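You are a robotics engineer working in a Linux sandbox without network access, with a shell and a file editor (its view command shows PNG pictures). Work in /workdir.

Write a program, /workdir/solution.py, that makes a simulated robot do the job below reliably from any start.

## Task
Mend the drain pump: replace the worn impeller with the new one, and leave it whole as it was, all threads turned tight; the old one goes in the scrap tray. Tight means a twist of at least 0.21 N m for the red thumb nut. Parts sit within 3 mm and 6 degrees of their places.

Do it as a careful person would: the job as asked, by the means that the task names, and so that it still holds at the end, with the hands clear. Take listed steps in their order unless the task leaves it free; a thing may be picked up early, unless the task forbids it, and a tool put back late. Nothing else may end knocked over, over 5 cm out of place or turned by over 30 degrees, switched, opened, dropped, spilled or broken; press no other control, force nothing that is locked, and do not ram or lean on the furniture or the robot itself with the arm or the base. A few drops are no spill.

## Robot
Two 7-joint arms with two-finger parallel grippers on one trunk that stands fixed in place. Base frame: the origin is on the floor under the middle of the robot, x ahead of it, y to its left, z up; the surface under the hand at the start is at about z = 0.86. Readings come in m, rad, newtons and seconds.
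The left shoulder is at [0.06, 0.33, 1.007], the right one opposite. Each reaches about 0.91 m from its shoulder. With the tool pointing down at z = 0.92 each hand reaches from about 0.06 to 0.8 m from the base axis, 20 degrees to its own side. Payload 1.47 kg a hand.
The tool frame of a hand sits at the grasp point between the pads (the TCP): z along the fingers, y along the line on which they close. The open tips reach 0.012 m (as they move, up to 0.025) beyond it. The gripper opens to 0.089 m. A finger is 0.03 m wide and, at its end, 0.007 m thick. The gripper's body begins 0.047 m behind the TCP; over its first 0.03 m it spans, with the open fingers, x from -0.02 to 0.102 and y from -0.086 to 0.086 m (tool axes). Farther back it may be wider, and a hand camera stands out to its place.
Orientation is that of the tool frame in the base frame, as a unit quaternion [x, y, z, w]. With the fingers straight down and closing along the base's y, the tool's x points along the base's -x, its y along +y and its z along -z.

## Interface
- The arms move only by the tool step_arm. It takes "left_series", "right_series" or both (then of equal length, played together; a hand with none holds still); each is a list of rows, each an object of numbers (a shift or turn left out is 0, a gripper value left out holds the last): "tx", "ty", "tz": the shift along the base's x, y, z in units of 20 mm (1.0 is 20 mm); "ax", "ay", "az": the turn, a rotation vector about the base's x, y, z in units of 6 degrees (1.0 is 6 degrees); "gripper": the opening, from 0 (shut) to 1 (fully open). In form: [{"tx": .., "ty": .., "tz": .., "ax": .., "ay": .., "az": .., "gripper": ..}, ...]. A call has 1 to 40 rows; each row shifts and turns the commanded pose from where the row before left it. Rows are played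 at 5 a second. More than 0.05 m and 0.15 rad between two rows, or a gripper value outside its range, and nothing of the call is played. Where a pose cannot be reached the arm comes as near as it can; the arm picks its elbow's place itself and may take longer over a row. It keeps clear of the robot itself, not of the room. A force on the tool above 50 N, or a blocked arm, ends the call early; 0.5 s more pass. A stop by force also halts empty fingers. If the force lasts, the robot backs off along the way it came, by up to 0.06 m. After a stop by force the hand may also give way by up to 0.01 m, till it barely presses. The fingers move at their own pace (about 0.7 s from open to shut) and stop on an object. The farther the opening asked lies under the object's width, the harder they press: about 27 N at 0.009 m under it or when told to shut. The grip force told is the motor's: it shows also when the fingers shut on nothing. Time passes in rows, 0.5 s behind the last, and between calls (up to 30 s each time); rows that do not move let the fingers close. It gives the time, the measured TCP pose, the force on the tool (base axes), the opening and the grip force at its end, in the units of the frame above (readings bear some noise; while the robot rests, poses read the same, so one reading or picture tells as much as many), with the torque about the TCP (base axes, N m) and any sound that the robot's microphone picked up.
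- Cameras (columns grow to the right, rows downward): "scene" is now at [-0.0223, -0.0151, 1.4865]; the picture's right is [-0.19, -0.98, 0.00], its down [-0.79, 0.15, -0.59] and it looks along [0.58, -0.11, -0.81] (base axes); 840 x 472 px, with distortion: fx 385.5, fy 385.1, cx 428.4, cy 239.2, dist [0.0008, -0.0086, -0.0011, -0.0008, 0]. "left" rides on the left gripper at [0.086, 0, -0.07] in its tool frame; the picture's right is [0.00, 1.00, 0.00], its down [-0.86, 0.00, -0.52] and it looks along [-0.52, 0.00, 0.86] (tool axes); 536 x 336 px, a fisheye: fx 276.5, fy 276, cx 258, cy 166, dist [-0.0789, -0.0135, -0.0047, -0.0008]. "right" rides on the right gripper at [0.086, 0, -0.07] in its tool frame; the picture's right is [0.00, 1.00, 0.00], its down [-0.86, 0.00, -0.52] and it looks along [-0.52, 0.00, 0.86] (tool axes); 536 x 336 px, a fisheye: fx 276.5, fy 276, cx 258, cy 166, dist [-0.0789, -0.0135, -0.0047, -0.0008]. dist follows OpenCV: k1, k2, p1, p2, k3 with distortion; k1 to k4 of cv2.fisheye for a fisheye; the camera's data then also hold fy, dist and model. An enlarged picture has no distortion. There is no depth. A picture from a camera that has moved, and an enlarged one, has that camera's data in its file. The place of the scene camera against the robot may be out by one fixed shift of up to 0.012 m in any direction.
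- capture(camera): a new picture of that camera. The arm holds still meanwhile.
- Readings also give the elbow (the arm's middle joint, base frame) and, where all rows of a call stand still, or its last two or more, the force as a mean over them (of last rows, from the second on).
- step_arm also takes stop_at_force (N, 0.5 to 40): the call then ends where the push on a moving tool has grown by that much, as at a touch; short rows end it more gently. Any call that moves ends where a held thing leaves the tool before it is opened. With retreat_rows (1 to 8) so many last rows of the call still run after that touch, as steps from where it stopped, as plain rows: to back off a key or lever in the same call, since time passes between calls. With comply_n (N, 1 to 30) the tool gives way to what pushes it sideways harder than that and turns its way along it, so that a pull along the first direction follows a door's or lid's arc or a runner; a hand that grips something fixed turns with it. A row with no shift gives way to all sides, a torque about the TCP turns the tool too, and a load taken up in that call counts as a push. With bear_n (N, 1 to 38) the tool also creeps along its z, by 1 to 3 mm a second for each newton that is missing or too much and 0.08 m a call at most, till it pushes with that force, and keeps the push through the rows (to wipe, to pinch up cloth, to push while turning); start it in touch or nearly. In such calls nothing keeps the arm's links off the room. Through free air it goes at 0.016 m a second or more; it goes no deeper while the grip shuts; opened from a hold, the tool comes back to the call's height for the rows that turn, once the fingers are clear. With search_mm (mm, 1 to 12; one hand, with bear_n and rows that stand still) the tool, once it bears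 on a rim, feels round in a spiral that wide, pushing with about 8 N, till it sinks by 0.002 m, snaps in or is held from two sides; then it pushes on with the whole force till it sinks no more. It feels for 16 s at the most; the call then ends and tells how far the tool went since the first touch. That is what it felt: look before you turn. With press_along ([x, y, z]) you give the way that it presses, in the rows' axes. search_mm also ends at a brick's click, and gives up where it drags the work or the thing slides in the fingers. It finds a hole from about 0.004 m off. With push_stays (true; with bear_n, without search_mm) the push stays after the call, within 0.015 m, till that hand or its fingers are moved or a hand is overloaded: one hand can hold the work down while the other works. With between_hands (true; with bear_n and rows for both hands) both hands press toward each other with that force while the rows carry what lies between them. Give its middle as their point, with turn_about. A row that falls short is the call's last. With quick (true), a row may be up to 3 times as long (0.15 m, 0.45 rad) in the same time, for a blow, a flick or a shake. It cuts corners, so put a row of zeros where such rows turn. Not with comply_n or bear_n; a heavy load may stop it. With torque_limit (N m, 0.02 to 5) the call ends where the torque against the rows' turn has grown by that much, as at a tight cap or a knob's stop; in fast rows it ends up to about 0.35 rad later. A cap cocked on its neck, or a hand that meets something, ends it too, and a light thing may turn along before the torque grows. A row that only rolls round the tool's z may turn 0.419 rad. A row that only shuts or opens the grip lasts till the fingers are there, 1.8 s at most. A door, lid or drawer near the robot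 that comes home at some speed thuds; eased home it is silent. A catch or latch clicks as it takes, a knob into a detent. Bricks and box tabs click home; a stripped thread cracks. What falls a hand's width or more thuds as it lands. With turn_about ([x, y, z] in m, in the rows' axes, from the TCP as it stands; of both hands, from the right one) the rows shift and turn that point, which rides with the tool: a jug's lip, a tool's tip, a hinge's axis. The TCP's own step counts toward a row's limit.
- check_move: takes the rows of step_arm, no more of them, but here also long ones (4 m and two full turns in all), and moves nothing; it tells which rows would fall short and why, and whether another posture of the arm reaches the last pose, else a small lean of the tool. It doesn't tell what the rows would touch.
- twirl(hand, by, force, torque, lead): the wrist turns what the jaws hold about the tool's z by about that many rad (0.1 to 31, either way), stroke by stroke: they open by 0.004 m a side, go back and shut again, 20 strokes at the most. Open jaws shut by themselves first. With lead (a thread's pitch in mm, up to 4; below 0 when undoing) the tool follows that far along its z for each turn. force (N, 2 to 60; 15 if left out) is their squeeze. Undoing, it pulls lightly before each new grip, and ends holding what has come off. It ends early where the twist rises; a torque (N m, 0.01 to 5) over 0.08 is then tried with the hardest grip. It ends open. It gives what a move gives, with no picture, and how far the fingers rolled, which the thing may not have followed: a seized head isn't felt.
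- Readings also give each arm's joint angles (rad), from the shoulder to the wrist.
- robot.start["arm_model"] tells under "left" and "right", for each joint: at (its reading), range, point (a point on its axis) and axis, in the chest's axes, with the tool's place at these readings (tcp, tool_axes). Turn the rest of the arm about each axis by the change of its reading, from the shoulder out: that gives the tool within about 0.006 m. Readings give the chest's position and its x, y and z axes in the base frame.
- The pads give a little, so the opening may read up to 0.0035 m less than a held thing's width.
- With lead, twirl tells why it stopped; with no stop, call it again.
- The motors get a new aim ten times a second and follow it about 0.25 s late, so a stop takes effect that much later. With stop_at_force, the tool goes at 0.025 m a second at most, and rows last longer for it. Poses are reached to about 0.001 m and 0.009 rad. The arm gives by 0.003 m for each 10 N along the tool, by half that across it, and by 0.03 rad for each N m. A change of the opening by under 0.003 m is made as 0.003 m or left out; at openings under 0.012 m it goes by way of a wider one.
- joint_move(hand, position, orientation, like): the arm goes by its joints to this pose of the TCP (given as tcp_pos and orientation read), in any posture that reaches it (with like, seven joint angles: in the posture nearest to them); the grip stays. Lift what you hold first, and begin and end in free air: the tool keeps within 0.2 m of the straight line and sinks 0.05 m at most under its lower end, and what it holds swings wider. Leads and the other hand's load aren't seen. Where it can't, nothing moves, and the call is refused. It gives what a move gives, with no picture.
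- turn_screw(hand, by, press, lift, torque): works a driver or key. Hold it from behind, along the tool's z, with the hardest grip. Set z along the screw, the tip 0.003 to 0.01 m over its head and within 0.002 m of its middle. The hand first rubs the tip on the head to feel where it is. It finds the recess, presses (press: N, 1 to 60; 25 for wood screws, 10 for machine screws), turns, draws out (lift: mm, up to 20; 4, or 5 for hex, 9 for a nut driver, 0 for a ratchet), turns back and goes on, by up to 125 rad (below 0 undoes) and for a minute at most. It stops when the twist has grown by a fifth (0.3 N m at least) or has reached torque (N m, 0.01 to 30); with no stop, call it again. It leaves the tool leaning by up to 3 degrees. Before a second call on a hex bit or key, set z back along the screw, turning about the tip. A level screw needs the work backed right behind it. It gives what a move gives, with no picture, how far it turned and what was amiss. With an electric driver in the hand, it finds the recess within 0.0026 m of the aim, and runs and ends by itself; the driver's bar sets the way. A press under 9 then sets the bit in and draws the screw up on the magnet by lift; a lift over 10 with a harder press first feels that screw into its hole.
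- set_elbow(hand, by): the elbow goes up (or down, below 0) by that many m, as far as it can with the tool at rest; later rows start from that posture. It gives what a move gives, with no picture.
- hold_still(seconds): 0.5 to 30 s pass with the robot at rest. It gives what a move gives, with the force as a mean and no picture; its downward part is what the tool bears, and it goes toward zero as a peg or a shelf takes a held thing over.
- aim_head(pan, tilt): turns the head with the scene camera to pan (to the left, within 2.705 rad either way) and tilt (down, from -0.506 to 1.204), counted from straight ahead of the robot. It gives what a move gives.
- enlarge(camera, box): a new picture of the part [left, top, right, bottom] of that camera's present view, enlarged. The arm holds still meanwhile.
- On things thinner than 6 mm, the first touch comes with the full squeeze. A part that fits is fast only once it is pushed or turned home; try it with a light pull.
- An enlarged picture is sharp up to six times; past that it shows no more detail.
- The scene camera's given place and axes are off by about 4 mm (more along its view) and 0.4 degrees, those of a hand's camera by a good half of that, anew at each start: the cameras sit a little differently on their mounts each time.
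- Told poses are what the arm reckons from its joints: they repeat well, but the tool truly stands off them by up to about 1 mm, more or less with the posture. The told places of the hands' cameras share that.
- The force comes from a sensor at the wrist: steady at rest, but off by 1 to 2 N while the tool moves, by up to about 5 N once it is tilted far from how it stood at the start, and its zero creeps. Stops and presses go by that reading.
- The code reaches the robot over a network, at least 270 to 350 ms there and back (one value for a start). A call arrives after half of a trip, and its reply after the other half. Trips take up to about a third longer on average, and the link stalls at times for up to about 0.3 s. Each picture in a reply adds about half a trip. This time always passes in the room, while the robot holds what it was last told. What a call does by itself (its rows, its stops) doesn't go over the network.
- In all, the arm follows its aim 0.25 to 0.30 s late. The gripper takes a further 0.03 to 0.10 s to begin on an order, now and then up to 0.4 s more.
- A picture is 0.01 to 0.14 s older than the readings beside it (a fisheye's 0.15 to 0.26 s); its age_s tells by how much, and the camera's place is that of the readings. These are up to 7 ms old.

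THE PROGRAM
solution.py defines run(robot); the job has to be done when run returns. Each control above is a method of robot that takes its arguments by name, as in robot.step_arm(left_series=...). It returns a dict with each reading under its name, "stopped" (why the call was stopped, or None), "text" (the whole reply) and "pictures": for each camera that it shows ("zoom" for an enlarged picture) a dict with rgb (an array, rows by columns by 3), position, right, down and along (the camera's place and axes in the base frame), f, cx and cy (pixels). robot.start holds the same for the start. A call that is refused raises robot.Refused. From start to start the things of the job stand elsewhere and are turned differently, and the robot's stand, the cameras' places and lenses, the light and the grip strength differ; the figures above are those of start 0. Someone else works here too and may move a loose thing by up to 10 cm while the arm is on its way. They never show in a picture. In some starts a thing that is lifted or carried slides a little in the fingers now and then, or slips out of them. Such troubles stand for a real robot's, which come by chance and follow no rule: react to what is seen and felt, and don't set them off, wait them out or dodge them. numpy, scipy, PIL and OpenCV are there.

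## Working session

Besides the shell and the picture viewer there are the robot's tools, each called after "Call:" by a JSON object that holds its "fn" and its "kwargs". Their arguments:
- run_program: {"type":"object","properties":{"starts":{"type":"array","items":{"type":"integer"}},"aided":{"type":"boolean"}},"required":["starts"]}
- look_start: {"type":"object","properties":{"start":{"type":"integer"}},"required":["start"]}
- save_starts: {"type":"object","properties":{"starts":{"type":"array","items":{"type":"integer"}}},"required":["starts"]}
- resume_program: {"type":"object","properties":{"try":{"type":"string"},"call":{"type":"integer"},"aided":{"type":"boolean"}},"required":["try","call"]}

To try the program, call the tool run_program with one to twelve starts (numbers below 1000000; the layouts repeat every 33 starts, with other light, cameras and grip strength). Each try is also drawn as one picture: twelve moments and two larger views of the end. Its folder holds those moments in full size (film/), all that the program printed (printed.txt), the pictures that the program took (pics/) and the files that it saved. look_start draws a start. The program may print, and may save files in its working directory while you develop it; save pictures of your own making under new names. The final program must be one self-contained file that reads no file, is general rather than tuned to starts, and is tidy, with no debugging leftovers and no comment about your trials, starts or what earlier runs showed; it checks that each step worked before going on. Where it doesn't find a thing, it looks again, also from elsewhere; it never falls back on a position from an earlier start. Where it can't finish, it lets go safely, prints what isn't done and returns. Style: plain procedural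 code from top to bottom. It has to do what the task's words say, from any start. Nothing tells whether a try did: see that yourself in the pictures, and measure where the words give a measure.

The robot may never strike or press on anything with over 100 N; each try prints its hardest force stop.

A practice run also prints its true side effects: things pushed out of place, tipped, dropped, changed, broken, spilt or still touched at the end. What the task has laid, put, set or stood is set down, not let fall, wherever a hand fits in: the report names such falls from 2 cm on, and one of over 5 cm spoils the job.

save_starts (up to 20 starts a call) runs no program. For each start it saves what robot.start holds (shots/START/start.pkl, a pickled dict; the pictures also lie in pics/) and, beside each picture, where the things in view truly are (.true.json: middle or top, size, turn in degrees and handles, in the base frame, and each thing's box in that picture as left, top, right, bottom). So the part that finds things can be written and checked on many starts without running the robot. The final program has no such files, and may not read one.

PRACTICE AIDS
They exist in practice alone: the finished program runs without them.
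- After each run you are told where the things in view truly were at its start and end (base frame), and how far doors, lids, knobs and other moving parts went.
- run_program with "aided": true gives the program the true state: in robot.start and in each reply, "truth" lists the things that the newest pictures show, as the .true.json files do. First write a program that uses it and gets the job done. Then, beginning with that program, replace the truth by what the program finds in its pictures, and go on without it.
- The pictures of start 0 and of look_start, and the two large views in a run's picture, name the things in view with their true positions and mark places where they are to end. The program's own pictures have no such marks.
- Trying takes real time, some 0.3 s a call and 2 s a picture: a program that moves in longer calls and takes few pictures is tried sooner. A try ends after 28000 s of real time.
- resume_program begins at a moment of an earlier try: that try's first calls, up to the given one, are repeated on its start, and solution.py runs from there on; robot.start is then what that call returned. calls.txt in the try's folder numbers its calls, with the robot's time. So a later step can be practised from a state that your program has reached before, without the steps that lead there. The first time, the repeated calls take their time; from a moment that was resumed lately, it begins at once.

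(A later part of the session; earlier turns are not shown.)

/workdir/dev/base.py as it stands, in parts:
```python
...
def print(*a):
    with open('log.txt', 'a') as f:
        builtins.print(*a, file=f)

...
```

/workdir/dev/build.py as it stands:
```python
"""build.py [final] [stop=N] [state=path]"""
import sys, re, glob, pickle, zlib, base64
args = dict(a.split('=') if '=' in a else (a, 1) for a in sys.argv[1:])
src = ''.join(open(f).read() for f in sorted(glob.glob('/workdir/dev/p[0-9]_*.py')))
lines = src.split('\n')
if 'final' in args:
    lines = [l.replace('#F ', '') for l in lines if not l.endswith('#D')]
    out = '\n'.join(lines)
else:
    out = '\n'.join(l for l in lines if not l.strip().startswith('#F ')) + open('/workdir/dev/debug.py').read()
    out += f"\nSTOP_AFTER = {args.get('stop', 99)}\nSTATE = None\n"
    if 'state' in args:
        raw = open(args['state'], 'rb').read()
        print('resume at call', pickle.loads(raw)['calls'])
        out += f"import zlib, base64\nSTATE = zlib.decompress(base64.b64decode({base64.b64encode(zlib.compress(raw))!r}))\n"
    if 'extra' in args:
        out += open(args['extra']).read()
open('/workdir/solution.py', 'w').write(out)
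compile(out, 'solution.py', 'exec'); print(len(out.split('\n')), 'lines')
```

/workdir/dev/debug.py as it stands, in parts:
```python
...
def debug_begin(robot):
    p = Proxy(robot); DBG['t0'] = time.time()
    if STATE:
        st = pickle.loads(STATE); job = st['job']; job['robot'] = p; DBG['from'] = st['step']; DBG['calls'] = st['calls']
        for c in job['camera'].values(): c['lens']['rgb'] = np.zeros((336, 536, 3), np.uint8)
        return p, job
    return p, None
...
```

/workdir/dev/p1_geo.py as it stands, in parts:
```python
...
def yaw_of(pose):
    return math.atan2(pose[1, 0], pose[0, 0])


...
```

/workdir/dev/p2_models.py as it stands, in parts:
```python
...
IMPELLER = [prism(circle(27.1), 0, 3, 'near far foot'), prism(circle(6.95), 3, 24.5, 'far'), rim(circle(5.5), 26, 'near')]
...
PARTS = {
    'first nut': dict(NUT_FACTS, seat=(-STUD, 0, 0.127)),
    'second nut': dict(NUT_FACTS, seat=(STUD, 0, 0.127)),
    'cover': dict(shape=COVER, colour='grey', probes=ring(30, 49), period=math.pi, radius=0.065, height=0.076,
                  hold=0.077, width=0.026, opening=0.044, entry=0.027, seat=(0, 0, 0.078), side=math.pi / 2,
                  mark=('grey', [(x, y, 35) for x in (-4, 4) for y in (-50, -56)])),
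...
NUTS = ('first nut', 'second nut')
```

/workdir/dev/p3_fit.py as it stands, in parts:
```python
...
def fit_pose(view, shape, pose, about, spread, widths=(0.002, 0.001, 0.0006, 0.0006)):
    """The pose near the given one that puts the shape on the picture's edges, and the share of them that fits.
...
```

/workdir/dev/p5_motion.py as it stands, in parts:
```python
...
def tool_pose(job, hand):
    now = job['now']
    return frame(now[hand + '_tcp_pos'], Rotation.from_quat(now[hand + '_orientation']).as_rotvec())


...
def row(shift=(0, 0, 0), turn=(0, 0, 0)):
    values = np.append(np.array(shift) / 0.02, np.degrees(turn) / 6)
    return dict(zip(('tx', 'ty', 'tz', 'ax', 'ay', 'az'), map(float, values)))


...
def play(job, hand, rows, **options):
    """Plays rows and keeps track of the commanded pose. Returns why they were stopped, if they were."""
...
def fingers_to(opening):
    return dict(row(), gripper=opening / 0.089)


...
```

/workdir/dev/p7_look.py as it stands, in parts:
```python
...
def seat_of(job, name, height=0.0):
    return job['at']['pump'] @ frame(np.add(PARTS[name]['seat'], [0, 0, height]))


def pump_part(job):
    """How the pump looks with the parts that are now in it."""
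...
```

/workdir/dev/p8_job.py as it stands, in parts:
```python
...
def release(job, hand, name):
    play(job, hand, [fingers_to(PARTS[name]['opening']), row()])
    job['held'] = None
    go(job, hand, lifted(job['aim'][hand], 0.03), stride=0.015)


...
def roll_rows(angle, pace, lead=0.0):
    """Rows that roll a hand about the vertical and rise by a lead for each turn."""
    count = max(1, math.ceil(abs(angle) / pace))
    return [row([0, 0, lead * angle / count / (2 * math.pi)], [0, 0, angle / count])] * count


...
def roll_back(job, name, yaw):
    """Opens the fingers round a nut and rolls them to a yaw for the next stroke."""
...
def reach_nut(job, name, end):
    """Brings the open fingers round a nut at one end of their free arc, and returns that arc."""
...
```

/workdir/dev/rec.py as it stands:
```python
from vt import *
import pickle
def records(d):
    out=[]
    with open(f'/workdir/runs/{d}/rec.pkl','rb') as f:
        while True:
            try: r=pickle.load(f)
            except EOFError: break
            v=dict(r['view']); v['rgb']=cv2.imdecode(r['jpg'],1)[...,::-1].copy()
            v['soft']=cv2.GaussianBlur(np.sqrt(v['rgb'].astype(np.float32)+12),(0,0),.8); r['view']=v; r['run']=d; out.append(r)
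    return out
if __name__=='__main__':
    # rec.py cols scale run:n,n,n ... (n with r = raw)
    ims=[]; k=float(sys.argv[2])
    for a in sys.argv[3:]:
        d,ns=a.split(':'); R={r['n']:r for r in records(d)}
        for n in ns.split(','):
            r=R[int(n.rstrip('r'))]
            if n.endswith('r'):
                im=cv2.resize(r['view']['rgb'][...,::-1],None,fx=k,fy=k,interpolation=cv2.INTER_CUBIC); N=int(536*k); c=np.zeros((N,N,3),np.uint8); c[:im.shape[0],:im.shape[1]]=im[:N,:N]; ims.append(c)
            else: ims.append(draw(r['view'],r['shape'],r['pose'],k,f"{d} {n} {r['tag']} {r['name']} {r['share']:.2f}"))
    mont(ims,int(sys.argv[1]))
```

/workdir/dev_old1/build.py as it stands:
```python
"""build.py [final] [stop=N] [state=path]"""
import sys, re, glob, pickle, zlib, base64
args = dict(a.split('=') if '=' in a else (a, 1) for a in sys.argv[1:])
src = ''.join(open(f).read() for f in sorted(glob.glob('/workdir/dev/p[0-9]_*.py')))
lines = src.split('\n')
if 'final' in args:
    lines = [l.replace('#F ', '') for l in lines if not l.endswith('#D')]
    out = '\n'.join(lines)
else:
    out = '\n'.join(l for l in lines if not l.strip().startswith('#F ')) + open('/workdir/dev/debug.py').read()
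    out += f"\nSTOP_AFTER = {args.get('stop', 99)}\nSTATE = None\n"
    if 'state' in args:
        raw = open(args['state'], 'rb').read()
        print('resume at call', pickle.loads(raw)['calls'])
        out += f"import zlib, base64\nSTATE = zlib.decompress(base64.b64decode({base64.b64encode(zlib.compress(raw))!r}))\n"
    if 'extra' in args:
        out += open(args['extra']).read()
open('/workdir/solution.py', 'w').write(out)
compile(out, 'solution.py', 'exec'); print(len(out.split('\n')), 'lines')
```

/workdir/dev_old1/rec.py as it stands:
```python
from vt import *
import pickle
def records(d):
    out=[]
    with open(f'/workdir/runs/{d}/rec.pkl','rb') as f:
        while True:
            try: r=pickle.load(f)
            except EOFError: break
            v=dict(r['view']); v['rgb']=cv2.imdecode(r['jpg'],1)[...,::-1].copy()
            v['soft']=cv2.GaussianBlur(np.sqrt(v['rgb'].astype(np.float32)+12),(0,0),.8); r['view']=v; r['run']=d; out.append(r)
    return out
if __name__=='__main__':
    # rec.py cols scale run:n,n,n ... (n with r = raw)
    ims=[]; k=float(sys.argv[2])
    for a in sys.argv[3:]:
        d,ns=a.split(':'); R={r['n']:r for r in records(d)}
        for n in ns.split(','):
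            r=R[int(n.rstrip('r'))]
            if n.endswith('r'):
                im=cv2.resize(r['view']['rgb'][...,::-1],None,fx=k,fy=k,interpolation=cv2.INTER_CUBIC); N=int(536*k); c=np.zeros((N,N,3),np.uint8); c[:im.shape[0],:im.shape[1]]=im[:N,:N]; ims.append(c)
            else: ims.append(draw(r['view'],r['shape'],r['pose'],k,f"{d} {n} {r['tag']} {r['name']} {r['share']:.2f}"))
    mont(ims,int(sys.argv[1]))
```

Call:
{"fn": "resume_program", "kwargs": {"try": "021_start4", "call": 16, "aided": true}}

```text
start 4: the program ran to its end; ended at 167 s after 78 calls; force stops 0; side effects: drain nut0 is still touched; picture: runs/022_start4/film.png
truly, at the start (base frame, m): drain pump motor middle [0.386, -0.179, 0.934], turned -77.0 degrees; new impeller middle [0.308, 0.022, 0.877], turned 84.0 degrees; pump cover middle [0.375, -0.181, 0.976], turned -77.0 degrees; red thumb nut middle [0.374, -0.127, 0.995], turned -77.0 degrees; red thumb nut middle [0.397, -0.231, 0.995], turned -77.0 degrees; drain scrap top [0.435, 0.06, 0.864], turned 90.0 degrees; scrap tray middle [0.435, 0.06, 0.866], turned 90.0 degrees; spares dish middle [0.308, 0.022, 0.866], turned 84.0 degrees; silver bangle middle [0.55, 0.09, 0.864], turned 90.0 degrees; button back middle [0.529, -0.021, 0.862], turned 90.0 degrees; button back middle [0.518, -0.066, 0.862], turned 90.0 degrees; folded glasses middle [0.55, 0.23, 0.881], turned -100.0 degrees; cloth button shell middle [0.588, -0.002, 0.862], turned 90.0 degrees; cloth button shell middle [0.572, -0.048, 0.862], turned 90.0 degrees; button press ram middle [0.73, -0.12, 1.123], slid to -0.0 (shut 0.0, open 0.092); button back middle [0.547, -0.099, 0.862], turned 90.0 degrees
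truly, at the end (base frame, m): drain pump motor middle [0.385, -0.179, 0.934], turned -77.0 degrees; new impeller middle [0.308, 0.022, 0.877], turned 84.0 degrees; pump cover middle [0.375, -0.182, 0.976], turned -77.0 degrees; red thumb nut middle [0.374, -0.127, 0.995], turned -89.0 degrees; red thumb nut middle [0.397, -0.231, 0.995], turned -77.0 degrees; drain scrap top [0.435, 0.06, 0.864], turned 90.0 degrees; button back middle [0.526, -0.156, 0.862], turned 90.0 degrees; button back middle [0.518, -0.066, 0.862], turned 90.0 degrees; spares dish middle [0.308, 0.022, 0.866], turned 84.0 degrees; button back middle [0.547, -0.099, 0.862], turned 90.0 degrees; button back middle [0.529, -0.021, 0.862], turned 90.0 degrees; scrap tray middle [0.435, 0.06, 0.866], turned 90.0 degrees; cloth button shell middle [0.581, -0.133, 0.862], turned 90.0 degrees; cloth button shell middle [0.572, -0.048, 0.862], turned 90.0 degrees; cloth button shell middle [0.606, -0.081, 0.862], turned 90.0 degrees; empty bobbin middle [0.59, -0.25, 0.866], turned 90.0 degrees
truly, parts that move: button press ram slides from 0 (shut) to 92 (open) mm: -0 at the start, -0 to -0 on the way, -0 at the end; ironing press dial turns from 0 (shut) to 150 (open) degrees: 0 at the start, 0 to 0 on the way, 0 at the end
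still 32.9:-0.03 32.8:+0.00 32.8:-0.01 32.8:-0.12 32.8:-0.04 32.8:-0.12 32.8:+0.05 32.8:-0.10
[('drain pump', -77.0, 0), ('pump cover', -77.0, 0), ('red thumb ', -76.0, 0), ('red thumb ', -77.0, 0)]
tighten 31.3:+0.09 29.8:+0.11 28.4:-0.10 26.8:-0.06 25.4:-0.04 23.9:+0.21 hold 23.8:+0.16 [0.4, 0.2, 0.6] 26.7
[('drain pump', -77.0, 0), ('pump cover', -77.0, 0), ('red thumb ', -83.0, 0), ('red thumb ', -77.0, 0)]
undo 26.6:-0.02 29.7:-0.09 32.8:-0.10 35.6:-0.10 38.6:+0.04 41.7:-0.05 44.7:-0.05 47.9:+0.08 50.8:+0.08 53.6:-0.04 56.8:-0.01 59.6:+0.00 62.7:-0.01 65.6:-0.03 68.7:-0.03 71.8:-0.01 74.5:-0.03 77.7:-0.02 80.6:-0.02 83.8:-0.02 hold 83.8:-0.01 [0.2, 0.8, -2.7] 27.9
[('drain pump', -77.0, 0), ('pump cover', -77.0, 0), ('red thumb ', -33.0, 0), ('red thumb ', -77.0, 0)]
tighten 80.7:+0.01 77.8:+0.02 74.6:+0.02 72.0:+0.04 68.8:+0.02 65.9:+0.02 62.7:+0.03 59.8:+0.02 57.0:+0.01 53.7:-0.01 50.8:+0.07 47.6:-0.04 44.9:+0.10 41.9:+0.08 38.9:-0.08 35.9:+0.03 33.0:+0.02 29.8:+0.10 27.1:+0.11 24.0:-0.05 21.1:+0.17 18.1:+0.26 15.1:+0.25 12.3:+0.26 hold 11.9:+0.15 [-0.3, 0.2, -0.5] 26.2
[('drain pump', -77.0, 0), ('pump cover', -77.0, 0), ('red thumb ', -92.0, 0), ('red thumb ', -77.0, 0)]
undo 12.2:-0.16 13.2:-0.12 14.3:-0.04 15.4:-0.21 16.4:-0.20 hold 16.7:-0.10 [-0.1, 0.5, 0.1] 25.8
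[('drain pump', -77.0, 0), ('pump cover', -77.0, 0), ('red thumb ', -89.0, 0), ('red thumb ', -77.0, 0)]
```

```bash
cd /workdir; cat > tmp/x1.py <<'EOF'

def tq(job):
    r = job['now']; return f"{math.degrees(yaw_of(tool_pose(job,'right'))):.1f}:{r['right_ft_torque'][2]:+.2f}"
def run(robot):
    robot, job = debug_begin(robot)
    def truth():
        t = robot.capture(camera='right')['truth']
        return [(x['name'][:3], x['yaw']) for x in t if x['name'] in ('drain pump motor', 'red thumb nut')]
    name = 'second nut'
    arc = reach_nut(job, name, 1)
    roll_back(job, name, np.mean(arc))
    for tor in (0.15, 0.21, 0.3, 0.4):
        job['now'] = robot.twirl(hand='right', by=1.0, torque=tor, lead=1.0)
        print('twirl', tor, tq(job), truth(), [l for l in job['now']['text'].split('\n') if not l.startswith(('left', 'right', 'chest', 'head', 'truth'))][:6])
    job['aim']['right'] = tool_pose(job, 'right')
    release(job, 'right', name)
    name = 'first nut'
    arc = reach_nut(job, name, 1)
    for tor in (0.1, 0.15, 0.2, 0.25, 0.3, 0.35, 0.4, 0.5, 0.6):
        play(job, 'right', [fingers_to(0.017), row(), row()])
        a = tq(job)
        stopped = play(job, 'right', roll_rows(-0.8, 0.02), torque_limit=tor)
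        b = tq(job); F = job['now']['right_contact_force']
        play(job, 'right', [fingers_to(0.038), row()])
        print(tor, a, b, F, (stopped or '')[:18], truth(), 'sound' in job['now']['text'])
EOF
python dev/build.py state=runs/021_start4/state1.pkl extra=tmp/x1.py
```

```text
resume at call 16
1366 lines
```

Call:
{"fn": "resume_program", "kwargs": {"try": "021_start4", "call": 16, "aided": true}}

```text
start 4: the program ran to its end; ended at 195 s after 58 calls; force stops 0; side effects: none; picture: runs/023_start4/film.png
truly, at the start (base frame, m): drain pump motor middle [0.386, -0.179, 0.934], turned -77.0 degrees; new impeller middle [0.308, 0.022, 0.877], turned 84.0 degrees; pump cover middle [0.375, -0.181, 0.976], turned -77.0 degrees; red thumb nut middle [0.374, -0.127, 0.995], turned -77.0 degrees; red thumb nut middle [0.397, -0.231, 0.995], turned -77.0 degrees; drain scrap top [0.435, 0.06, 0.864], turned 90.0 degrees; scrap tray middle [0.435, 0.06, 0.866], turned 90.0 degrees; spares dish middle [0.308, 0.022, 0.866], turned 84.0 degrees; silver bangle middle [0.55, 0.09, 0.864], turned 90.0 degrees; button back middle [0.529, -0.021, 0.862], turned 90.0 degrees; button back middle [0.518, -0.066, 0.862], turned 90.0 degrees; folded glasses middle [0.55, 0.23, 0.881], turned -100.0 degrees; cloth button shell middle [0.588, -0.002, 0.862], turned 90.0 degrees; cloth button shell middle [0.572, -0.048, 0.862], turned 90.0 degrees; button press ram middle [0.73, -0.12, 1.123], slid to -0.0 (shut 0.0, open 0.092); button back middle [0.547, -0.099, 0.862], turned 90.0 degrees
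truly, at the end (base frame, m): drain pump motor middle [0.385, -0.179, 0.934], turned -77.0 degrees; new impeller middle [0.308, 0.022, 0.877], turned 84.0 degrees; pump cover middle [0.375, -0.181, 0.976], turned -77.0 degrees; red thumb nut middle [0.374, -0.127, 0.995], turned -99.0 degrees; red thumb nut middle [0.397, -0.231, 0.995], turned -104.0 degrees; drain scrap top [0.435, 0.06, 0.864], turned 90.0 degrees; button back middle [0.526, -0.156, 0.862], turned 90.0 degrees; button back middle [0.518, -0.066, 0.862], turned 90.0 degrees; spares dish middle [0.308, 0.022, 0.866], turned 84.0 degrees; button back middle [0.547, -0.099, 0.862], turned 90.0 degrees; button back middle [0.529, -0.021, 0.862], turned 90.0 degrees; scrap tray middle [0.435, 0.06, 0.866], turned 90.0 degrees; cloth button shell middle [0.581, -0.133, 0.862], turned 90.0 degrees; cloth button shell middle [0.572, -0.048, 0.862], turned 90.0 degrees; cloth button shell middle [0.606, -0.081, 0.862], turned 90.0 degrees; empty bobbin middle [0.59, -0.25, 0.866], turned 90.0 degrees
truly, parts that move: button press ram slides from 0 (shut) to 92 (open) mm: -0 at the start, -0 to -0 on the way, -0 at the end
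twirl 0.15 34.6:+0.00 [('dra', -77.0), ('red', -77.0), ('red', -96.0)] ['time: 72.6', 'fingers rolled: 0.157', 'strokes: 2', 'stopped: the twist at the wrist rose to the torque asked for']
twirl 0.21 33.2:+0.00 [('dra', -77.0), ('red', -77.0), ('red', -102.0)] ['time: 84.6', 'fingers rolled: 0.017', 'strokes: 2', 'stopped: the twist at the wrist rose to the torque asked for']
twirl 0.3 -23.8:+0.00 [('dra', -77.0), ('red', -77.0), ('red', -104.0)] ['time: 93.6', 'fingers rolled: 0.995', 'strokes: 1']
twirl 0.4 -81.1:+0.01 [('dra', -77.0), ('red', -77.0), ('red', -104.0)] ['time: 102.2', 'fingers rolled: 0.995', 'strokes: 1']
0.1 164.5:-0.05 163.7:-0.22 [-0.9, 0.0, 0.9] stopped in row 3 ( [('dra', -77.0), ('red', -78.0), ('red', -104.0)] False
0.15 164.4:+0.10 164.1:-0.22 [-0.8, 0.4, 0.6] stopped in row 2 ( [('dra', -77.0), ('red', -78.0), ('red', -104.0)] False
0.2 164.3:+0.02 163.7:-0.23 [-1.1, 0.3, 0.8] stopped in row 2 ( [('dra', -77.0), ('red', -79.0), ('red', -104.0)] False
0.25 164.4:-0.12 163.1:-0.22 [0.5, 1.2, 0.2] stopped in row 3 ( [('dra', -77.0), ('red', -81.0), ('red', -104.0)] False
0.3 163.3:-0.08 161.4:-0.10 [-0.2, 0.9, 0.2] stopped in row 3 ( [('dra', -77.0), ('red', -82.0), ('red', -104.0)] False
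0.35 161.5:+0.11 125.9:-0.10 [0.2, 1.4, -0.4] stopped in row 33  [('dra', -78.0), ('red', -96.0), ('red', -104.0)] False
0.4 126.1:+0.06 125.6:-0.11 [-1.1, 0.4, 0.5] stopped in row 3 ( [('dra', -78.0), ('red', -96.0), ('red', -104.0)] False
0.5 125.7:+0.04 80.0:+0.21 [0.9, 0.4, 0.1]  [('dra', -78.0), ('red', -98.0), ('red', -104.0)] False
0.6 79.8:+0.03 34.3:+0.34 [2.5, 0.4, 0.3]  [('dra', -77.0), ('red', -99.0), ('red', -104.0)] False
```

```bash
cd /workdir; cat > tmp/x1.py <<'EOF'

def tq(job):
    r = job['now']; return f"{r['right_ft_torque'][2]:+.2f}"
def run(robot):
    robot, job = debug_begin(robot)
    name = 'first nut'
    def truth():
        t = robot.capture(camera='right')['truth']
        s = seat_of(job, name)[:2, 3]
        n = min([x for x in t if x['name'] == 'red thumb nut'], key=lambda x: np.linalg.norm(x['centre'][:2] - s))
        return n['yaw'], [x['yaw'] for x in t if x['name'] == 'drain pump motor']
    arc = reach_nut(job, name, 1)
    mid = np.mean(arc) + 0.6
    def loosen():
        roll_back(job, name, mid - 0.5)
        y = truth()[0]
        play(job, 'right', [fingers_to(0.017), row()] + roll_rows(math.radians(-72 - y), 0.2))
        roll_back(job, name, mid)
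    def trial(title, grip, rows, hold=0.029, **kw):
        PARTS[name]['hold'] = hold
        loosen(); y0 = truth()[0]
        play(job, 'right', [fingers_to(grip), row()]); g = (job['now']['right_grasp_force'], job['now']['right_finger_gap'])
        s = play(job, 'right', rows, **kw); a = tq(job); F = job['now']['right_contact_force']
        play(job, 'right', [fingers_to(0.038), row()])
        print(title, y0, '->', truth(), a, g, F, (s or '')[:30])
    trial('slow 17', 0.017, roll_rows(-1.3, 0.04))
    trial('slow shut', 0.0, roll_rows(-1.3, 0.04))
    trial('mid shut', 0.0, roll_rows(-1.3, 0.14))
    trial('fast shut', 0.0, roll_rows(-1.6, 0.41))
    trial('slow shut deep', 0.0, roll_rows(-1.3, 0.04), 0.026)
    trial('fast shut deep', 0.0, roll_rows(-1.6, 0.41), 0.026)
    trial('slow shut high', 0.0, roll_rows(-1.3, 0.04), 0.034)
    trial('fast shut high', 0.0, roll_rows(-1.6, 0.41), 0.034)
    for hold in (0.029, 0.026):
        PARTS[name]['hold'] = hold
        loosen(); y0 = truth()[0]
        job['now'] = robot.twirl(hand='right', by=1.3, torque=0.5, force=60)
        job['aim']['right'] = tool_pose(job, 'right')
        print('twirl', hold, y0, truth(), job['now']['stopped'], [l for l in job['now']['text'].split('\n') if l.startswith(('fingers', 'strokes', 'stopped'))])
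    release(job, 'right', name)
EOF
python dev/build.py state=runs/021_start4/state1.pkl extra=tmp/x1.py
```

```text
resume at call 16
1381 lines
```

Call:
{"fn": "resume_program", "kwargs": {"try": "021_start4", "call": 16, "aided": true}}

```text
start 4: the program ran to its end; ended at 226 s after 93 calls; force stops 0; side effects: none; picture: runs/024_start4/film.png
truly, at the start (base frame, m): drain pump motor middle [0.386, -0.179, 0.934], turned -77.0 degrees; new impeller middle [0.308, 0.022, 0.877], turned 84.0 degrees; pump cover middle [0.375, -0.181, 0.976], turned -77.0 degrees; red thumb nut middle [0.374, -0.127, 0.995], turned -77.0 degrees; red thumb nut middle [0.397, -0.231, 0.995], turned -77.0 degrees; drain scrap top [0.435, 0.06, 0.864], turned 90.0 degrees; scrap tray middle [0.435, 0.06, 0.866], turned 90.0 degrees; spares dish middle [0.308, 0.022, 0.866], turned 84.0 degrees; silver bangle middle [0.55, 0.09, 0.864], turned 90.0 degrees; button back middle [0.529, -0.021, 0.862], turned 90.0 degrees; button back middle [0.518, -0.066, 0.862], turned 90.0 degrees; folded glasses middle [0.55, 0.23, 0.881], turned -100.0 degrees; cloth button shell middle [0.588, -0.002, 0.862], turned 90.0 degrees; cloth button shell middle [0.572, -0.048, 0.862], turned 90.0 degrees; button press ram middle [0.73, -0.12, 1.123], slid to -0.0 (shut 0.0, open 0.092); button back middle [0.547, -0.099, 0.862], turned 90.0 degrees
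truly, at the end (base frame, m): drain pump motor middle [0.386, -0.179, 0.934], turned -77.0 degrees; new impeller middle [0.308, 0.022, 0.877], turned 84.0 degrees; pump cover middle [0.375, -0.181, 0.976], turned -77.0 degrees; red thumb nut middle [0.374, -0.127, 0.995], turned -105.0 degrees; red thumb nut middle [0.397, -0.231, 0.995], turned -77.0 degrees; drain scrap top [0.435, 0.06, 0.864], turned 90.0 degrees; button back middle [0.526, -0.156, 0.862], turned 90.0 degrees; button back middle [0.518, -0.066, 0.862], turned 90.0 degrees; spares dish middle [0.308, 0.022, 0.866], turned 84.0 degrees; button back middle [0.547, -0.099, 0.862], turned 90.0 degrees; button back middle [0.529, -0.021, 0.862], turned 90.0 degrees; scrap tray middle [0.435, 0.06, 0.866], turned 90.0 degrees; cloth button shell middle [0.581, -0.133, 0.862], turned 90.0 degrees; cloth button shell middle [0.572, -0.048, 0.862], turned 90.0 degrees; cloth button shell middle [0.606, -0.081, 0.862], turned 90.0 degrees; empty bobbin middle [0.59, -0.25, 0.866], turned 90.0 degrees
truly, parts that move: button press ram slides from 0 (shut) to 92 (open) mm: -0 at the start, -0 to -0 on the way, -0 at the end
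slow 17 -73.0 -> (-103.0, [-77.0]) +0.32 (26.6, 0.0277) [-0.1, 0.5, -0.1] 
slow shut -97.0 -> (-104.0, [-77.0]) +0.37 (28.2, 0.0271) [0.9, 0.2, -0.2] 
mid shut -97.0 -> (-104.0, [-77.0]) +0.36 (28.0, 0.0271) [-0.2, 1.2, -0.2] 
fast shut -96.0 -> (-105.0, [-77.0]) +0.15 (28.1, 0.0271) [0.9, 3.7, 0.0] 
slow shut deep -95.0 -> (-105.0, [-77.0]) +0.41 (27.9, 0.0271) [0.0, 0.0, 0.1] 
fast shut deep -97.0 -> (-106.0, [-77.0]) +0.16 (28.3, 0.0271) [-0.7, 3.8, -0.5] 
slow shut high -97.0 -> (-101.0, [-77.0]) +0.34 (28.0, 0.0271) [0.2, 1.0, 0.1] 
fast shut high -73.0 -> (-103.0, [-77.0]) +0.07 (28.3, 0.0277) [-0.4, 0.6, 0.4] 
twirl 0.029 -97.0 (-104.0, [-77.0]) None ['fingers rolled: 1.292', 'strokes: 2']
twirl 0.026 -96.0 (-105.0, [-77.0]) None ['fingers rolled: 1.292', 'strokes: 3']
```

```bash
cd /workdir; for s in 4 0 25 30; do echo "## $s"; grep -E "=====" runs/021_start$s/log.txt | head -6 | cut -c7-80 | tr '\n' '|'; echo; grep -E "<[0-9]+>" runs/021_start$s/log.txt | grep -E "new imp" | cut -c1-160; done; awk '/step 1 /,/step 3 /' runs/021_start30/log.txt | cut -c1-170 | awk 'NR>18 && NR<75'
```

```text
## 4
step 0 find the things calls=0 t=None wall=0|step 1 take off the first nut calls=16 t=44.6 wall=64|step 2 take off the second nut calls=51 t=151.5 wall=262|step 3 take off the cover calls=88 t=255.0 wall=458|step 4 take off the strainer calls=102 t=284.2 wall=498|step 5 put the worn impeller in the tray calls=116 t=312.5 wall=536|
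  <3> scan new impeller share=0.92 at=[313.2, 26.7, 864.4] yaw=25.4 tilt=0.0 err=[5.2, 4.7, 0.4] dyaw=1.4 truetilt=0
  <26> glance new impeller share=0.95 at=[307.6, 22.5, 863.7] yaw=24.3 tilt=0.0 err=[-0.4, 0.5, -0.3] dyaw=0.3 truetilt=0
  <27> glance new impeller share=0.81 at=[306.6, 21.3, 863.3] yaw=24.3 tilt=0.0 err=[-1.4, -0.7, -0.7] dyaw=0.3 truetilt=0
  <29> hold new impeller share=0.83 at=[377.0, -206.7, 1053.8] yaw=41.5 tilt=0.1 err=[0.0, 0.3, -0.2] dyaw=-0.5 truetilt=0
  <30> slid new impeller share=0.83 at=[377.0, -206.8, 1053.7] yaw=41.0 tilt=0.3 err=[0.0, 0.2, -0.3] dyaw=-1.0 truetilt=0
## 0
step 0 find the things calls=0 t=None wall=0|step 1 take off the first nut calls=16 t=42.1 wall=65|step 2 take off the second nut calls=49 t=148.3 wall=261|step 3 take off the cover calls=86 t=251.0 wall=456|step 4 take off the strainer calls=100 t=279.6 wall=495|step 5 put the worn impeller in the tray calls=114 t=308.9 wall=534|
  <3> scan new impeller share=0.84 at=[327.8, 141.9, 863.3] yaw=-23.5 tilt=0.0 err=[1.8, 9.9, -0.7] dyaw=0.5 truetilt=0
  <26> glance new impeller share=0.97 at=[325.7, 131.2, 863.3] yaw=-23.5 tilt=0.0 err=[-0.3, -0.8, -0.7] dyaw=0.5 truetilt=0
  <27> glance new impeller share=0.76 at=[325.3, 130.5, 863.4] yaw=-23.5 tilt=0.0 err=[-0.7, -1.5, -0.6] dyaw=0.5 truetilt=0
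  <29> hold new impeller share=0.80 at=[334.4, -215.8, 1051.7] yaw=-57.8 tilt=0.3 err=[-0.6, 0.2, -0.3] dyaw=6.2 truetilt=0
  <30> slid new impeller share=0.81 at=[334.4, -215.8, 1051.7] yaw=-57.5 tilt=0.1 err=[-0.6, 0.2, -0.3] dyaw=6.5 truetilt=0
## 25
step 0 find the things calls=0 t=None wall=0|step 1 take off the first nut calls=16 t=48.0 wall=66|step 2 take off the second nut calls=49 t=153.4 wall=267|step 3 take off the cover calls=83 t=252.7 wall=455|step 4 take off the strainer calls=97 t=278.6 wall=491|step 5 put the worn impeller in the tray calls=111 t=305.2 wall=527|
  <3> scan new impeller share=0.86 at=[301.0, 160.5, 859.9] yaw=-15.6 tilt=0.0 err=[6.0, 5.5, -4.1] dyaw=0.4 truetilt=0
  <26> glance new impeller share=0.98 at=[295.2, 155.7, 863.5] yaw=-16.1 tilt=0.0 err=[0.2, 0.7, -0.5] dyaw=-0.1 truetilt=0
  <27> glance new impeller share=0.86 at=[295.3, 155.5, 864.8] yaw=-16.2 tilt=0.0 err=[0.3, 0.5, 0.8] dyaw=-0.2 truetilt=0
  <29> hold new impeller share=0.84 at=[308.1, -94.0, 1053.3] yaw=-14.0 tilt=0.1 err=[0.1, -0.0, -0.7] dyaw=6.0 truetilt=0
  <30> slid new impeller share=0.83 at=[308.1, -94.0, 1053.2] yaw=-13.7 tilt=0.6 err=[0.0, -0.1, -0.8] dyaw=6.3 truetilt=0
## 30
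step 0 find the things calls=0 t=None wall=0|step 1 take off the first nut calls=16 t=44.2 wall=65|step 2 take off the second nut calls=51 t=149.5 wall=263|step 3 take off the cover calls=117 t=301.3 wall=555|step 4 take off the strainer calls=132 t=328.2 wall=594|step 5 put the worn impeller in the tray calls=146 t=357.1 wall=631|
  <3> scan new impeller share=0.88 at=[368.2, 106.2, 864.0] yaw=-21.4 tilt=0.0 err=[24.2, 6.2, -0.0] dyaw=-1.4 truetilt=0
  <26> glance new impeller share=0.95 at=[344.2, 98.8, 863.7] yaw=-19.5 tilt=0.0 err=[0.2, -1.2, -0.3] dyaw=0.5 truetilt=0
  <27> glance new impeller share=0.79 at=[344.4, 99.0, 864.1] yaw=-19.9 tilt=0.0 err=[0.4, -1.0, 0.1] dyaw=0.1 truetilt=0
  <29> hold new impeller share=0.90 at=[411.9, -270.0, 1053.5] yaw=14.0 tilt=0.1 err=[-0.1, 0.0, 0.5] dyaw=-1.0 truetilt=0
  <30> slid new impeller share=0.89 at=[411.9, -270.1, 1053.5] yaw=13.9 tilt=0.3 err=[-0.1, 0.0, 0.5] dyaw=-1.1 truetilt=0
  [34] t=107 r n=14 p=[374.3, -203.1, 1021.2] yaw=-109.7 e=[0.4, -0.5, 0.8] F=[0.1, -0.2, 0.0] T=[0.01, 0.01, 0.01] g=38.1  
  [35] t=111 r n=14 p=[373.7, -202.0, 1022.0] yaw=153.8 e=[-0.4, 0.9, 0.4] F=[0.1, 0.6, 0.2] T=[0.0, 0.0, -0.02] g=28.1  
  [36] t=115 r n=14 p=[374.2, -201.6, 1022.1] yaw=-109.5 e=[0.3, 1.0, 0.9] F=[-0.3, 0.0, -0.2] T=[-0.01, -0.05, 0.0] g=38.1  
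  [37] t=116 r n=1 p=[373.9, -202.7, 1020.9] yaw=-109.4 e=[0.0, -0.1, -0.3] F=[-0.1, 0.1, -0.2] T=[-0.02, -0.01, 0.01] g=38.1  
  [38] t=120 r n=14 p=[373.5, -202.2, 1021.7] yaw=154.5 e=[-0.4, 0.5, -0.0] F=[0.9, 3.5, -0.8] T=[0.01, -0.07, -0.03] g=27.2  
  [39] t=124 r n=14 p=[373.8, -203.1, 1022.7] yaw=-109.9 e=[-0.1, -0.5, 0.8] F=[-0.1, -0.2, -0.2] T=[0.02, -0.01, 0.0] g=38.4  
  [40] t=128 r n=14 p=[373.0, -202.4, 1023.7] yaw=153.8 e=[-0.8, 0.5, 0.6] F=[0.1, 2.2, 0.1] T=[0.09, -0.03, 0.01] g=27.2  
  [41] t=129 r n=2 p=[373.1, -202.4, 1024.5] yaw=153.8 e=[-0.7, 0.5, 0.3] F=[-0.3, -0.1, -0.1] T=[0.0, -0.04, 0.0] g=27.2  
  [42] t=131 r n=2 p=[373.2, -202.4, 1025.9] yaw=153.8 e=[-0.6, 0.5, 0.6] F=[0.0, -0.1, -0.2] T=[0.01, 0.0, 0.0] g=27.2  
  [43] t=132 r n=2 p=[373.2, -202.4, 1025.8] yaw=153.8 e=[-0.6, 0.5, 0.5] F=[-0.1, -0.3, -0.2] T=[0.03, -0.01, 0.0] g=27.2  
  [44] t=135 r n=9 p=[373.4, -202.8, 1052.0] yaw=153.8 e=[-0.4, 0.1, 0.7] F=[0.0, 0.1, -0.3] T=[-0.01, 0.0, 0.0] g=27.2 {'stop_at_force': 14} 
  [45] t=136 r n=3 p=[373.4, -202.8, 1090.4] yaw=153.8 e=[-0.4, 0.1, 0.4] F=[0.2, -0.1, -0.4] T=[0.01, 0.03, 0.0] g=27.2  
  [46] t=141 r n=22 p=[492.3, -108.6, 930.4] yaw=27.2 e=[0.3, -0.6, 1.4] F=[-0.4, 0.0, -0.3] T=[0.0, -0.06, 0.0] g=27.2  
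  <11> hold first nut share=1.00 at=[491.7, -108.8, 900.5] yaw=-126.6 tilt=0.2 err=[0.7, 0.2, 0.5] dyaw=-166.6 truetilt=0
  <12> slid first nut share=1.00 at=[491.5, -109.0, 900.3] yaw=-126.6 tilt=0.3 err=[0.6, 0.1, 0.3] dyaw=-166.6 truetilt=0
  [48] t=144 r n=3 p=[492.1, -107.8, 893.3] yaw=27.2 e=[-0.4, -0.0, -0.6] F=[0.0, 0.1, -0.1] T=[-0.03, 0.01, 0.01] g=27.2 {'stop_at_force': 6} 
  [49] t=147 r n=8 p=[492.6, -107.6, 889.8] yaw=27.2 e=[0.0, 0.0, 0.0] F=[0.0, -0.1, 0.4] T=[0.01, -0.01, 0.0] g=27.2 {'stop_at_force': 3} stopped in row 7 (right hand): 
set down first nut [ 0.4922 -0.1077  0.8609]
  [50] t=148 r n=2 p=[492.6, -107.6, 889.8] yaw=27.2 e=[-0.0, -0.0, 0.0] F=[-0.4, 0.0, 0.1] T=[0.0, -0.06, 0.0] g=38.4  
  [51] t=150 r n=3 p=[492.2, -107.9, 920.0] yaw=27.2 e=[-0.4, -0.3, 0.2] F=[0.0, 0.1, -0.1] T=[-0.02, 0.0, 0.0] g=38.4  
===== step 2 take off the second nut calls=51 t=149.5 wall=263
  [52] t=153 r n=11 p=[447.9, -278.0, 1079.7] yaw=44.7 e=[-0.6, -0.1, -0.3] F=[-0.1, -0.1, 0.0] T=[0.01, -0.01, 0.0] g=38.4  
  <13> glance pump share=0.92 at=[410.8, -240.3, 860.1] yaw=-45.0 tilt=0.1 err=[-0.1, -0.3, 0.1] dyaw=-0.0 truetilt=0
  [54] t=155 r n=1 p=[449.0, -277.9, 1079.8] yaw=42.1 e=[0.5, -0.2, -0.2] F=[0.1, 0.0, 0.1] T=[-0.01, 0.02, 0.0] g=38.4  
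  [55] t=156 r n=2 p=[447.9, -277.2, 1038.0] yaw=42.1 e=[-0.6, 0.5, -0.0] F=[0.1, -0.1, -0.2] T=[0.01, 0.01, 0.0] g=38.4  
  [56] t=158 r n=5 p=[448.7, -278.1, 1015.7] yaw=42.2 e=[0.2, -0.4, -0.3] F=[-0.3, -0.1, 0.0] T=[0.01, -0.03, 0.0] g=38.4 {'stop_at_force': 6} 
  [57] t=160 r n=7 p=[449.3, -277.9, 1016.2] yaw=139.4 e=[0.7, 0.1, 0.1] F=[0.3, 1.0, 0.2] T=[0.03, 0.01, 0.0] g=28.1  
  [58] t=163 r n=7 p=[449.1, -277.8, 1017.2] yaw=41.7 e=[0.6, -0.1, 0.9] F=[0.1, -0.1, -0.3] T=[0.01, 0.01, 0.0] g=38.1  
  [59] t=166 r n=7 p=[448.8, -277.4, 1017.6] yaw=139.1 e=[-0.0, 0.4, 0.5] F=[0.8, 0.4, 0.0] T=[0.04, 0.02, 0.0] g=27.5  
  [60] t=168 r n=7 p=[448.3, -278.4, 1016.7] yaw=42.1 e=[-0.2, -0.7, 0.1] F=[0.2, 0.1, 0.1] T=[-0.02, 0.03, 0.01] g=37.6  
  [61] t=171 r n=7 p=[449.4, -277.8, 1017.2] yaw=139.4 e=[1.0, 0.3, 0.3] F=[3.9, 0.3, -0.2] T=[-0.05, 0.07, -0.01] g=27.2  
  [62] t=173 r n=7 p=[447.9, -277.2, 1017.1] yaw=41.7 e=[-0.6, 0.5, 0.3] F=[0.2, -0.1, -0.1] T=[0.01, 0.03, 0.0] g=38.4  
  [63] t=176 r n=7 p=[449.0, -277.9, 1017.4] yaw=139.8 e=[0.9, -0.5, 0.1] F=[3.4, 0.0, 0.0] T=[-0.05, 0.04, -0.03] g=28.1  
  [64] t=178 r n=7 p=[448.6, -278.0, 1017.4] yaw=42.2 e=[0.1, -0.3, 0.3] F=[0.1, -0.3, 0.0] T=[0.02, 0.01, 0.0] g=38.1  
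  [65] t=181 r n=7 p=[449.0, -277.9, 1017.9] yaw=139.6 e=[0.5, -0.0, 0.3] F=[0.1, 0.9, 0.1] T=[-0.02, -0.01, -0.02] g=28.1  
  [66] t=183 r n=7 p=[449.0, -277.9, 1018.3] yaw=41.9 e=[0.5, -0.2, 0.9] F=[0.2, 0.2, -0.3] T=[-0.04, 0.03, 0.0] g=38.1  
  [67] t=186 r n=7 p=[448.9, -277.7, 1018.7] yaw=139.6 e=[0.1, 0.1, 0.5] F=[0.6, 0.9, 0.0] T=[-0.11, 0.04, 0.03] g=27.5  
  [68] t=188 r n=7 p=[448.6, -277.7, 1017.2] yaw=41.8 e=[0.1, 0.0, -0.4] F=[0.1, 0.0, -0.2] T=[0.0, 0.02, 0.0] g=37.6  
  [69] t=191 r n=7 p=[448.5, -277.8, 1018.1] yaw=139.8 e=[-0.0, -0.1, 0.5] F=[0.1, -0.2, 0.0] T=[-0.06, 0.02, 0.0] g=27.2  
  [70] t=193 r n=7 p=[448.5, -277.1, 1018.3] yaw=42.1 e=[0.0, 0.6, 0.4] F=[-0.1, 0.2, -0.1] T=[-0.04, -0.02, 0.0] g=38.4  
  [71] t=197 r n=7 p=[448.6, -277.6, 1018.4] yaw=139.7 e=[0.1, -0.2, -0.0] F=[-0.2, 0.3, -0.3] T=[-0.04, -0.04, 0.03] g=28.1  
  [72] t=200 r n=7 p=[448.3, -277.7, 1019.2] yaw=41.9 e=[-0.2, 0.0, 1.0] F=[-0.1, 0.4, 0.2] T=[-0.06, -0.01, 0.0] g=38.1  
  [73] t=202 r n=7 p=[448.8, -278.0, 1019.3] yaw=139.8 e=[0.4, -0.3, 0.2] F=[3.5, 0.2, -0.1] T=[-0.1, 0.08, -0.03] g=28.1  
  [74] t=205 r n=7 p=[448.3, -277.8, 1019.4] yaw=42.1 e=[-0.2, -0.1, 0.9] F=[0.1, -0.1, 0.1] T=[0.0, 0.01, 0.0] g=38.1  
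  [75] t=208 r n=7 p=[449.0, -277.9, 1019.5] yaw=139.9 e=[0.6, -0.1, 0.2] F=[3.1, -0.2, 0.3] T=[-0.03, 0.02, -0.03] g=27.5  
  [76] t=210 r n=7 p=[447.8, -278.1, 1017.9] yaw=42.1 e=[-0.7, -0.4, -0.8] F=[0.0, 0.2, 0.1] T=[-0.04, 0.0, 0.0] g=37.6  
  [77] t=213 r n=7 p=[449.1, -278.3, 1019.5] yaw=139.8 e=[1.0, -0.3, 1.0] F=[3.5, -0.6, 0.0] T=[-0.1, -0.02, -0.02] g=27.2  
  [78] t=215 r n=7 p=[449.2, -277.5, 1019.2] yaw=41.9 e=[0.7, 0.2, 0.2] F=[0.0, -0.2, 0.1] T=[0.01, -0.01, 0.0] g=38.4  
  [79] t=218 r n=7 p=[448.7, -277.6, 1019.6] yaw=139.4 e=[-0.2, -0.0, 0.2] F=[-0.4, 0.1, 0.2] T=[-0.02, -0.04, -0.03] g=28.1  
  [80] t=220 r n=7 p=[448.4, -277.8, 1020.0] yaw=41.9 e=[-0.1, -0.1, 0.7] F=[-0.1, 0.0, -0.1] T=[-0.01, -0.01, 0.0] g=38.1  
  [81] t=223 r n=7 p=[448.6, -277.9, 1020.4] yaw=139.5 e=[0.2, -0.1, 0.4] F=[0.3, -0.2, -0.1] T=[-0.04, 0.04, 0.0] g=28.1  
  [82] t=225 r n=7 p=[448.6, -277.9, 1020.5] yaw=42.2 e=[0.1, -0.2, 1.0] F=[-0.1, 0.2, -0.1] T=[-0.04, 0.0, 0.0] g=38.1  
  [83] t=228 r n=7 p=[448.8, -277.7, 1021.0] yaw=139.7 e=[0.3, 0.1, 0.6] F=[0.1, 0.2, 0.1] T=[-0.07, -0.01, 0.01] g=27.5  
  [84] t=230 r n=7 p=[448.5, -277.4, 1019.9] yaw=42.1 e=[0.0, 0.3, 0.1] F=[-0.1, 0.1, 0.0] T=[-0.02, -0.01, 0.0] g=37.6  
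  [85] t=233 r n=7 p=[448.6, -277.7, 1020.4] yaw=139.5 e=[0.1, -0.2, 0.3] F=[-0.3, 0.1, 0.4] T=[-0.06, -0.01, 0.0] g=27.2  
  [86] t=235 r n=7 p=[447.9, -277.8, 1020.4] yaw=42.1 e=[-0.6, -0.1, 0.3] F=[0.1, 0.0, 0.0] T=[0.0, 0.03, 0.0] g=38.4  
```

```bash
cd /workdir; head -12 dev/vt.py; cat > dev/h1.py <<'EOF'
from rec import *
for f in ('p5_motion','p6_space','p7_look'): exec(open(f'/workdir/dev/{f}.py').read())
def height_in_pump(job, name):
    part, seat = PARTS[name], seat_of(job, name)
    rest = pump_part(dict(job, fitted={n: h for n, h in job['fitted'].items() if n != name}))['shape']
    view = dict(job['view'], blockers=job['view']['blockers'] + [(rest, job['at']['pump'])])
    shape = IMPELLER if 'impeller' in name else part['shape']
    fits = [fit_pose(view, shape, p, p, [0.0003, 0.0003, 0.002, 0.005, 0.005, 0.005]) for p in (seat_of(job, name, h) for h in np.arange(0, part['entry'], 0.003))]
    return [(round((np.linalg.inv(seat) @ p)[2, 3] * 1000, 1), round(s, 2)) for p, s in sorted(fits, key=lambda f: -f[1])]
for d in sys.argv[1:]:
    seen = {}
    for r in records(d):
        if r['tag'] == 'glance' and r['name'] == 'pump' and r['fitted']:
            f = r['fitted']; names = [n for n in NUTS if n in f] or [n for n in ('cover', 'strainer', 'worn impeller', 'new impeller') if n in f][:1]
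            key = (tuple(f), r['held'] and r['held']['name'])
            if key in seen: continue
            seen[key] = 1
            job = dict(at={'pump': r['pose']}, fitted=f, view=r['view'])
            for n in names:
                fits = height_in_pump(job, n); other = [x for x in fits if abs(x[0] - fits[0][0]) > 2][:1]
                print(d[-3:], r['n'], n, 'held' if r['held'] else '', f'{r["share"]:.2f}', *[f'{a}:{b}' for a, b in fits[:1] + other], end=' | ')
    print()
EOF
cd dev; python h1.py 021_start4 021_start0 021_start25 021_start30
```

```text
import json,glob,sys
for f in ('p1_geo','p2_models','p3_fit','p4_search'): exec(open(f'/workdir/dev/{f}.py').read())
cal4=np.load('/workdir/tmp/cal4.npy')[:6]
CAM=np.eye(4); CAM[:3,3]=[.086,0,-.07]; a_=math.atan2(.516,.857); CAM[:3,:3]=np.array([[0,1,0],[-math.cos(a_),0,-math.sin(a_)],[-math.sin(a_),0,math.cos(a_)]]).T
def load(path,cal=None,gap=.089):
    p=json.load(open(path+'.json')); p['rgb']=cv2.imread(path+'.png')[...,::-1].copy()
    v=make_view(p); v['tool']=v['told']@np.linalg.inv(CAM)
    if cal is not None: v['pose']=moved(v['told'],cal)
    v['blockers']=[(fingers(gap),v['tool'])]; v['name']=path[-30:]
    return v
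def pic(f,gap=.089):
    r,n=f.split('/'); return load(glob.glob(f'/workdir/runs/{r}_start*/pics/{n}_*.png')[0][:-4],cal4,gap)
rt4 4 first nut  0.88 0.1:0.87 8.6:0.39 | rt4 4 second nut  0.88 0.0:0.88 8.8:0.32 | rt4 13 second nut  0.89 0.2:0.84 8.7:0.36 | rt4 16 cover  0.91 -0.0:0.87 4.4:0.5 | rt4 19 strainer  0.80 -0.1:0.73 13.1:0.42 | rt4 22 worn impeller  0.90 -0.4:0.85 10.6:0.35 | rt4 33 new impeller held 0.90 0.1:0.94 | rt4 38 strainer held 0.71 -0.1:0.84 11.3:0.46 | rt4 43 cover held 0.76 0.8:0.86 7.6:0.31 | rt4 49 first nut  0.74 -0.1:0.84 12.7:0.36 | 
rt0 4 first nut  0.95 0.4:0.97 13.2:0.51 | rt0 4 second nut  0.95 -0.2:0.94 11.8:0.35 | rt0 13 second nut  0.93 -0.1:0.97 8.1:0.3 | rt0 16 cover  0.85 -0.2:0.86 7.3:0.42 | rt0 19 strainer  0.81 0.1:0.71 10.7:0.39 | rt0 22 worn impeller  0.88 0.1:0.86 11.1:0.32 | rt0 33 new impeller held 0.90 0.9:0.98 8.1:0.48 | rt0 38 strainer held 0.70 0.7:0.82 9.9:0.49 | rt0 43 cover held 0.84 -0.3:0.9 3.4:0.44 | rt0 46 first nut  0.66 -0.4:0.97 11.8:0.32 | 
t25 4 first nut  0.87 0.4:0.96 8.7:0.53 | t25 4 second nut  0.87 -0.3:0.93 12.4:0.37 | t25 13 second nut  0.89 -0.1:0.87 8.2:0.43 | t25 16 cover  0.81 0.1:0.85 4.3:0.47 | t25 19 strainer  0.77 0.1:0.72 9.7:0.46 | t25 22 worn impeller  0.85 0.1:0.86 10.7:0.42 | t25 33 new impeller held 0.89 0.7:0.98 15.6:0.28 | t25 41 strainer held 0.69 1.2:0.94 16.6:0.3 | t25 49 cover held 0.76 0.2:0.92 11.3:0.31 | t25 52 first nut  0.77 0.4:0.94 8.3:0.37 | t25 55 first nut held 0.67 -0.1:0.97 8.7:0.36 | t25 58 first nut  0.81 0.4:0.96 11.2:0.38 | t25 58 second nut  0.81 0.3:0.88 9.0:0.35 | 
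t30 4 first nut  0.90 0.1:0.85 11.3:0.43 | t30 4 second nut  0.90 -0.3:0.9 9.1:0.35 | t30 13 second nut  0.92 -0.2:0.94 8.7:0.42 | t30 16 cover  0.84 -0.0:0.85 3.4:0.45 | t30 19 strainer  0.77 -0.1:0.76 9.5:0.39 | t30 22 worn impeller  0.92 -0.2:0.88 3.8:0.48 | t30 33 new impeller held 0.91 0.3:0.97 16.1:0.34 | t30 38 strainer held 0.70 0.6:0.86 20.4:0.47 | t30 43 cover held 0.66 1.8:0.92 13.4:0.33 | t30 46 first nut  0.70 -0.5:0.88 8.6:0.34 | 
```

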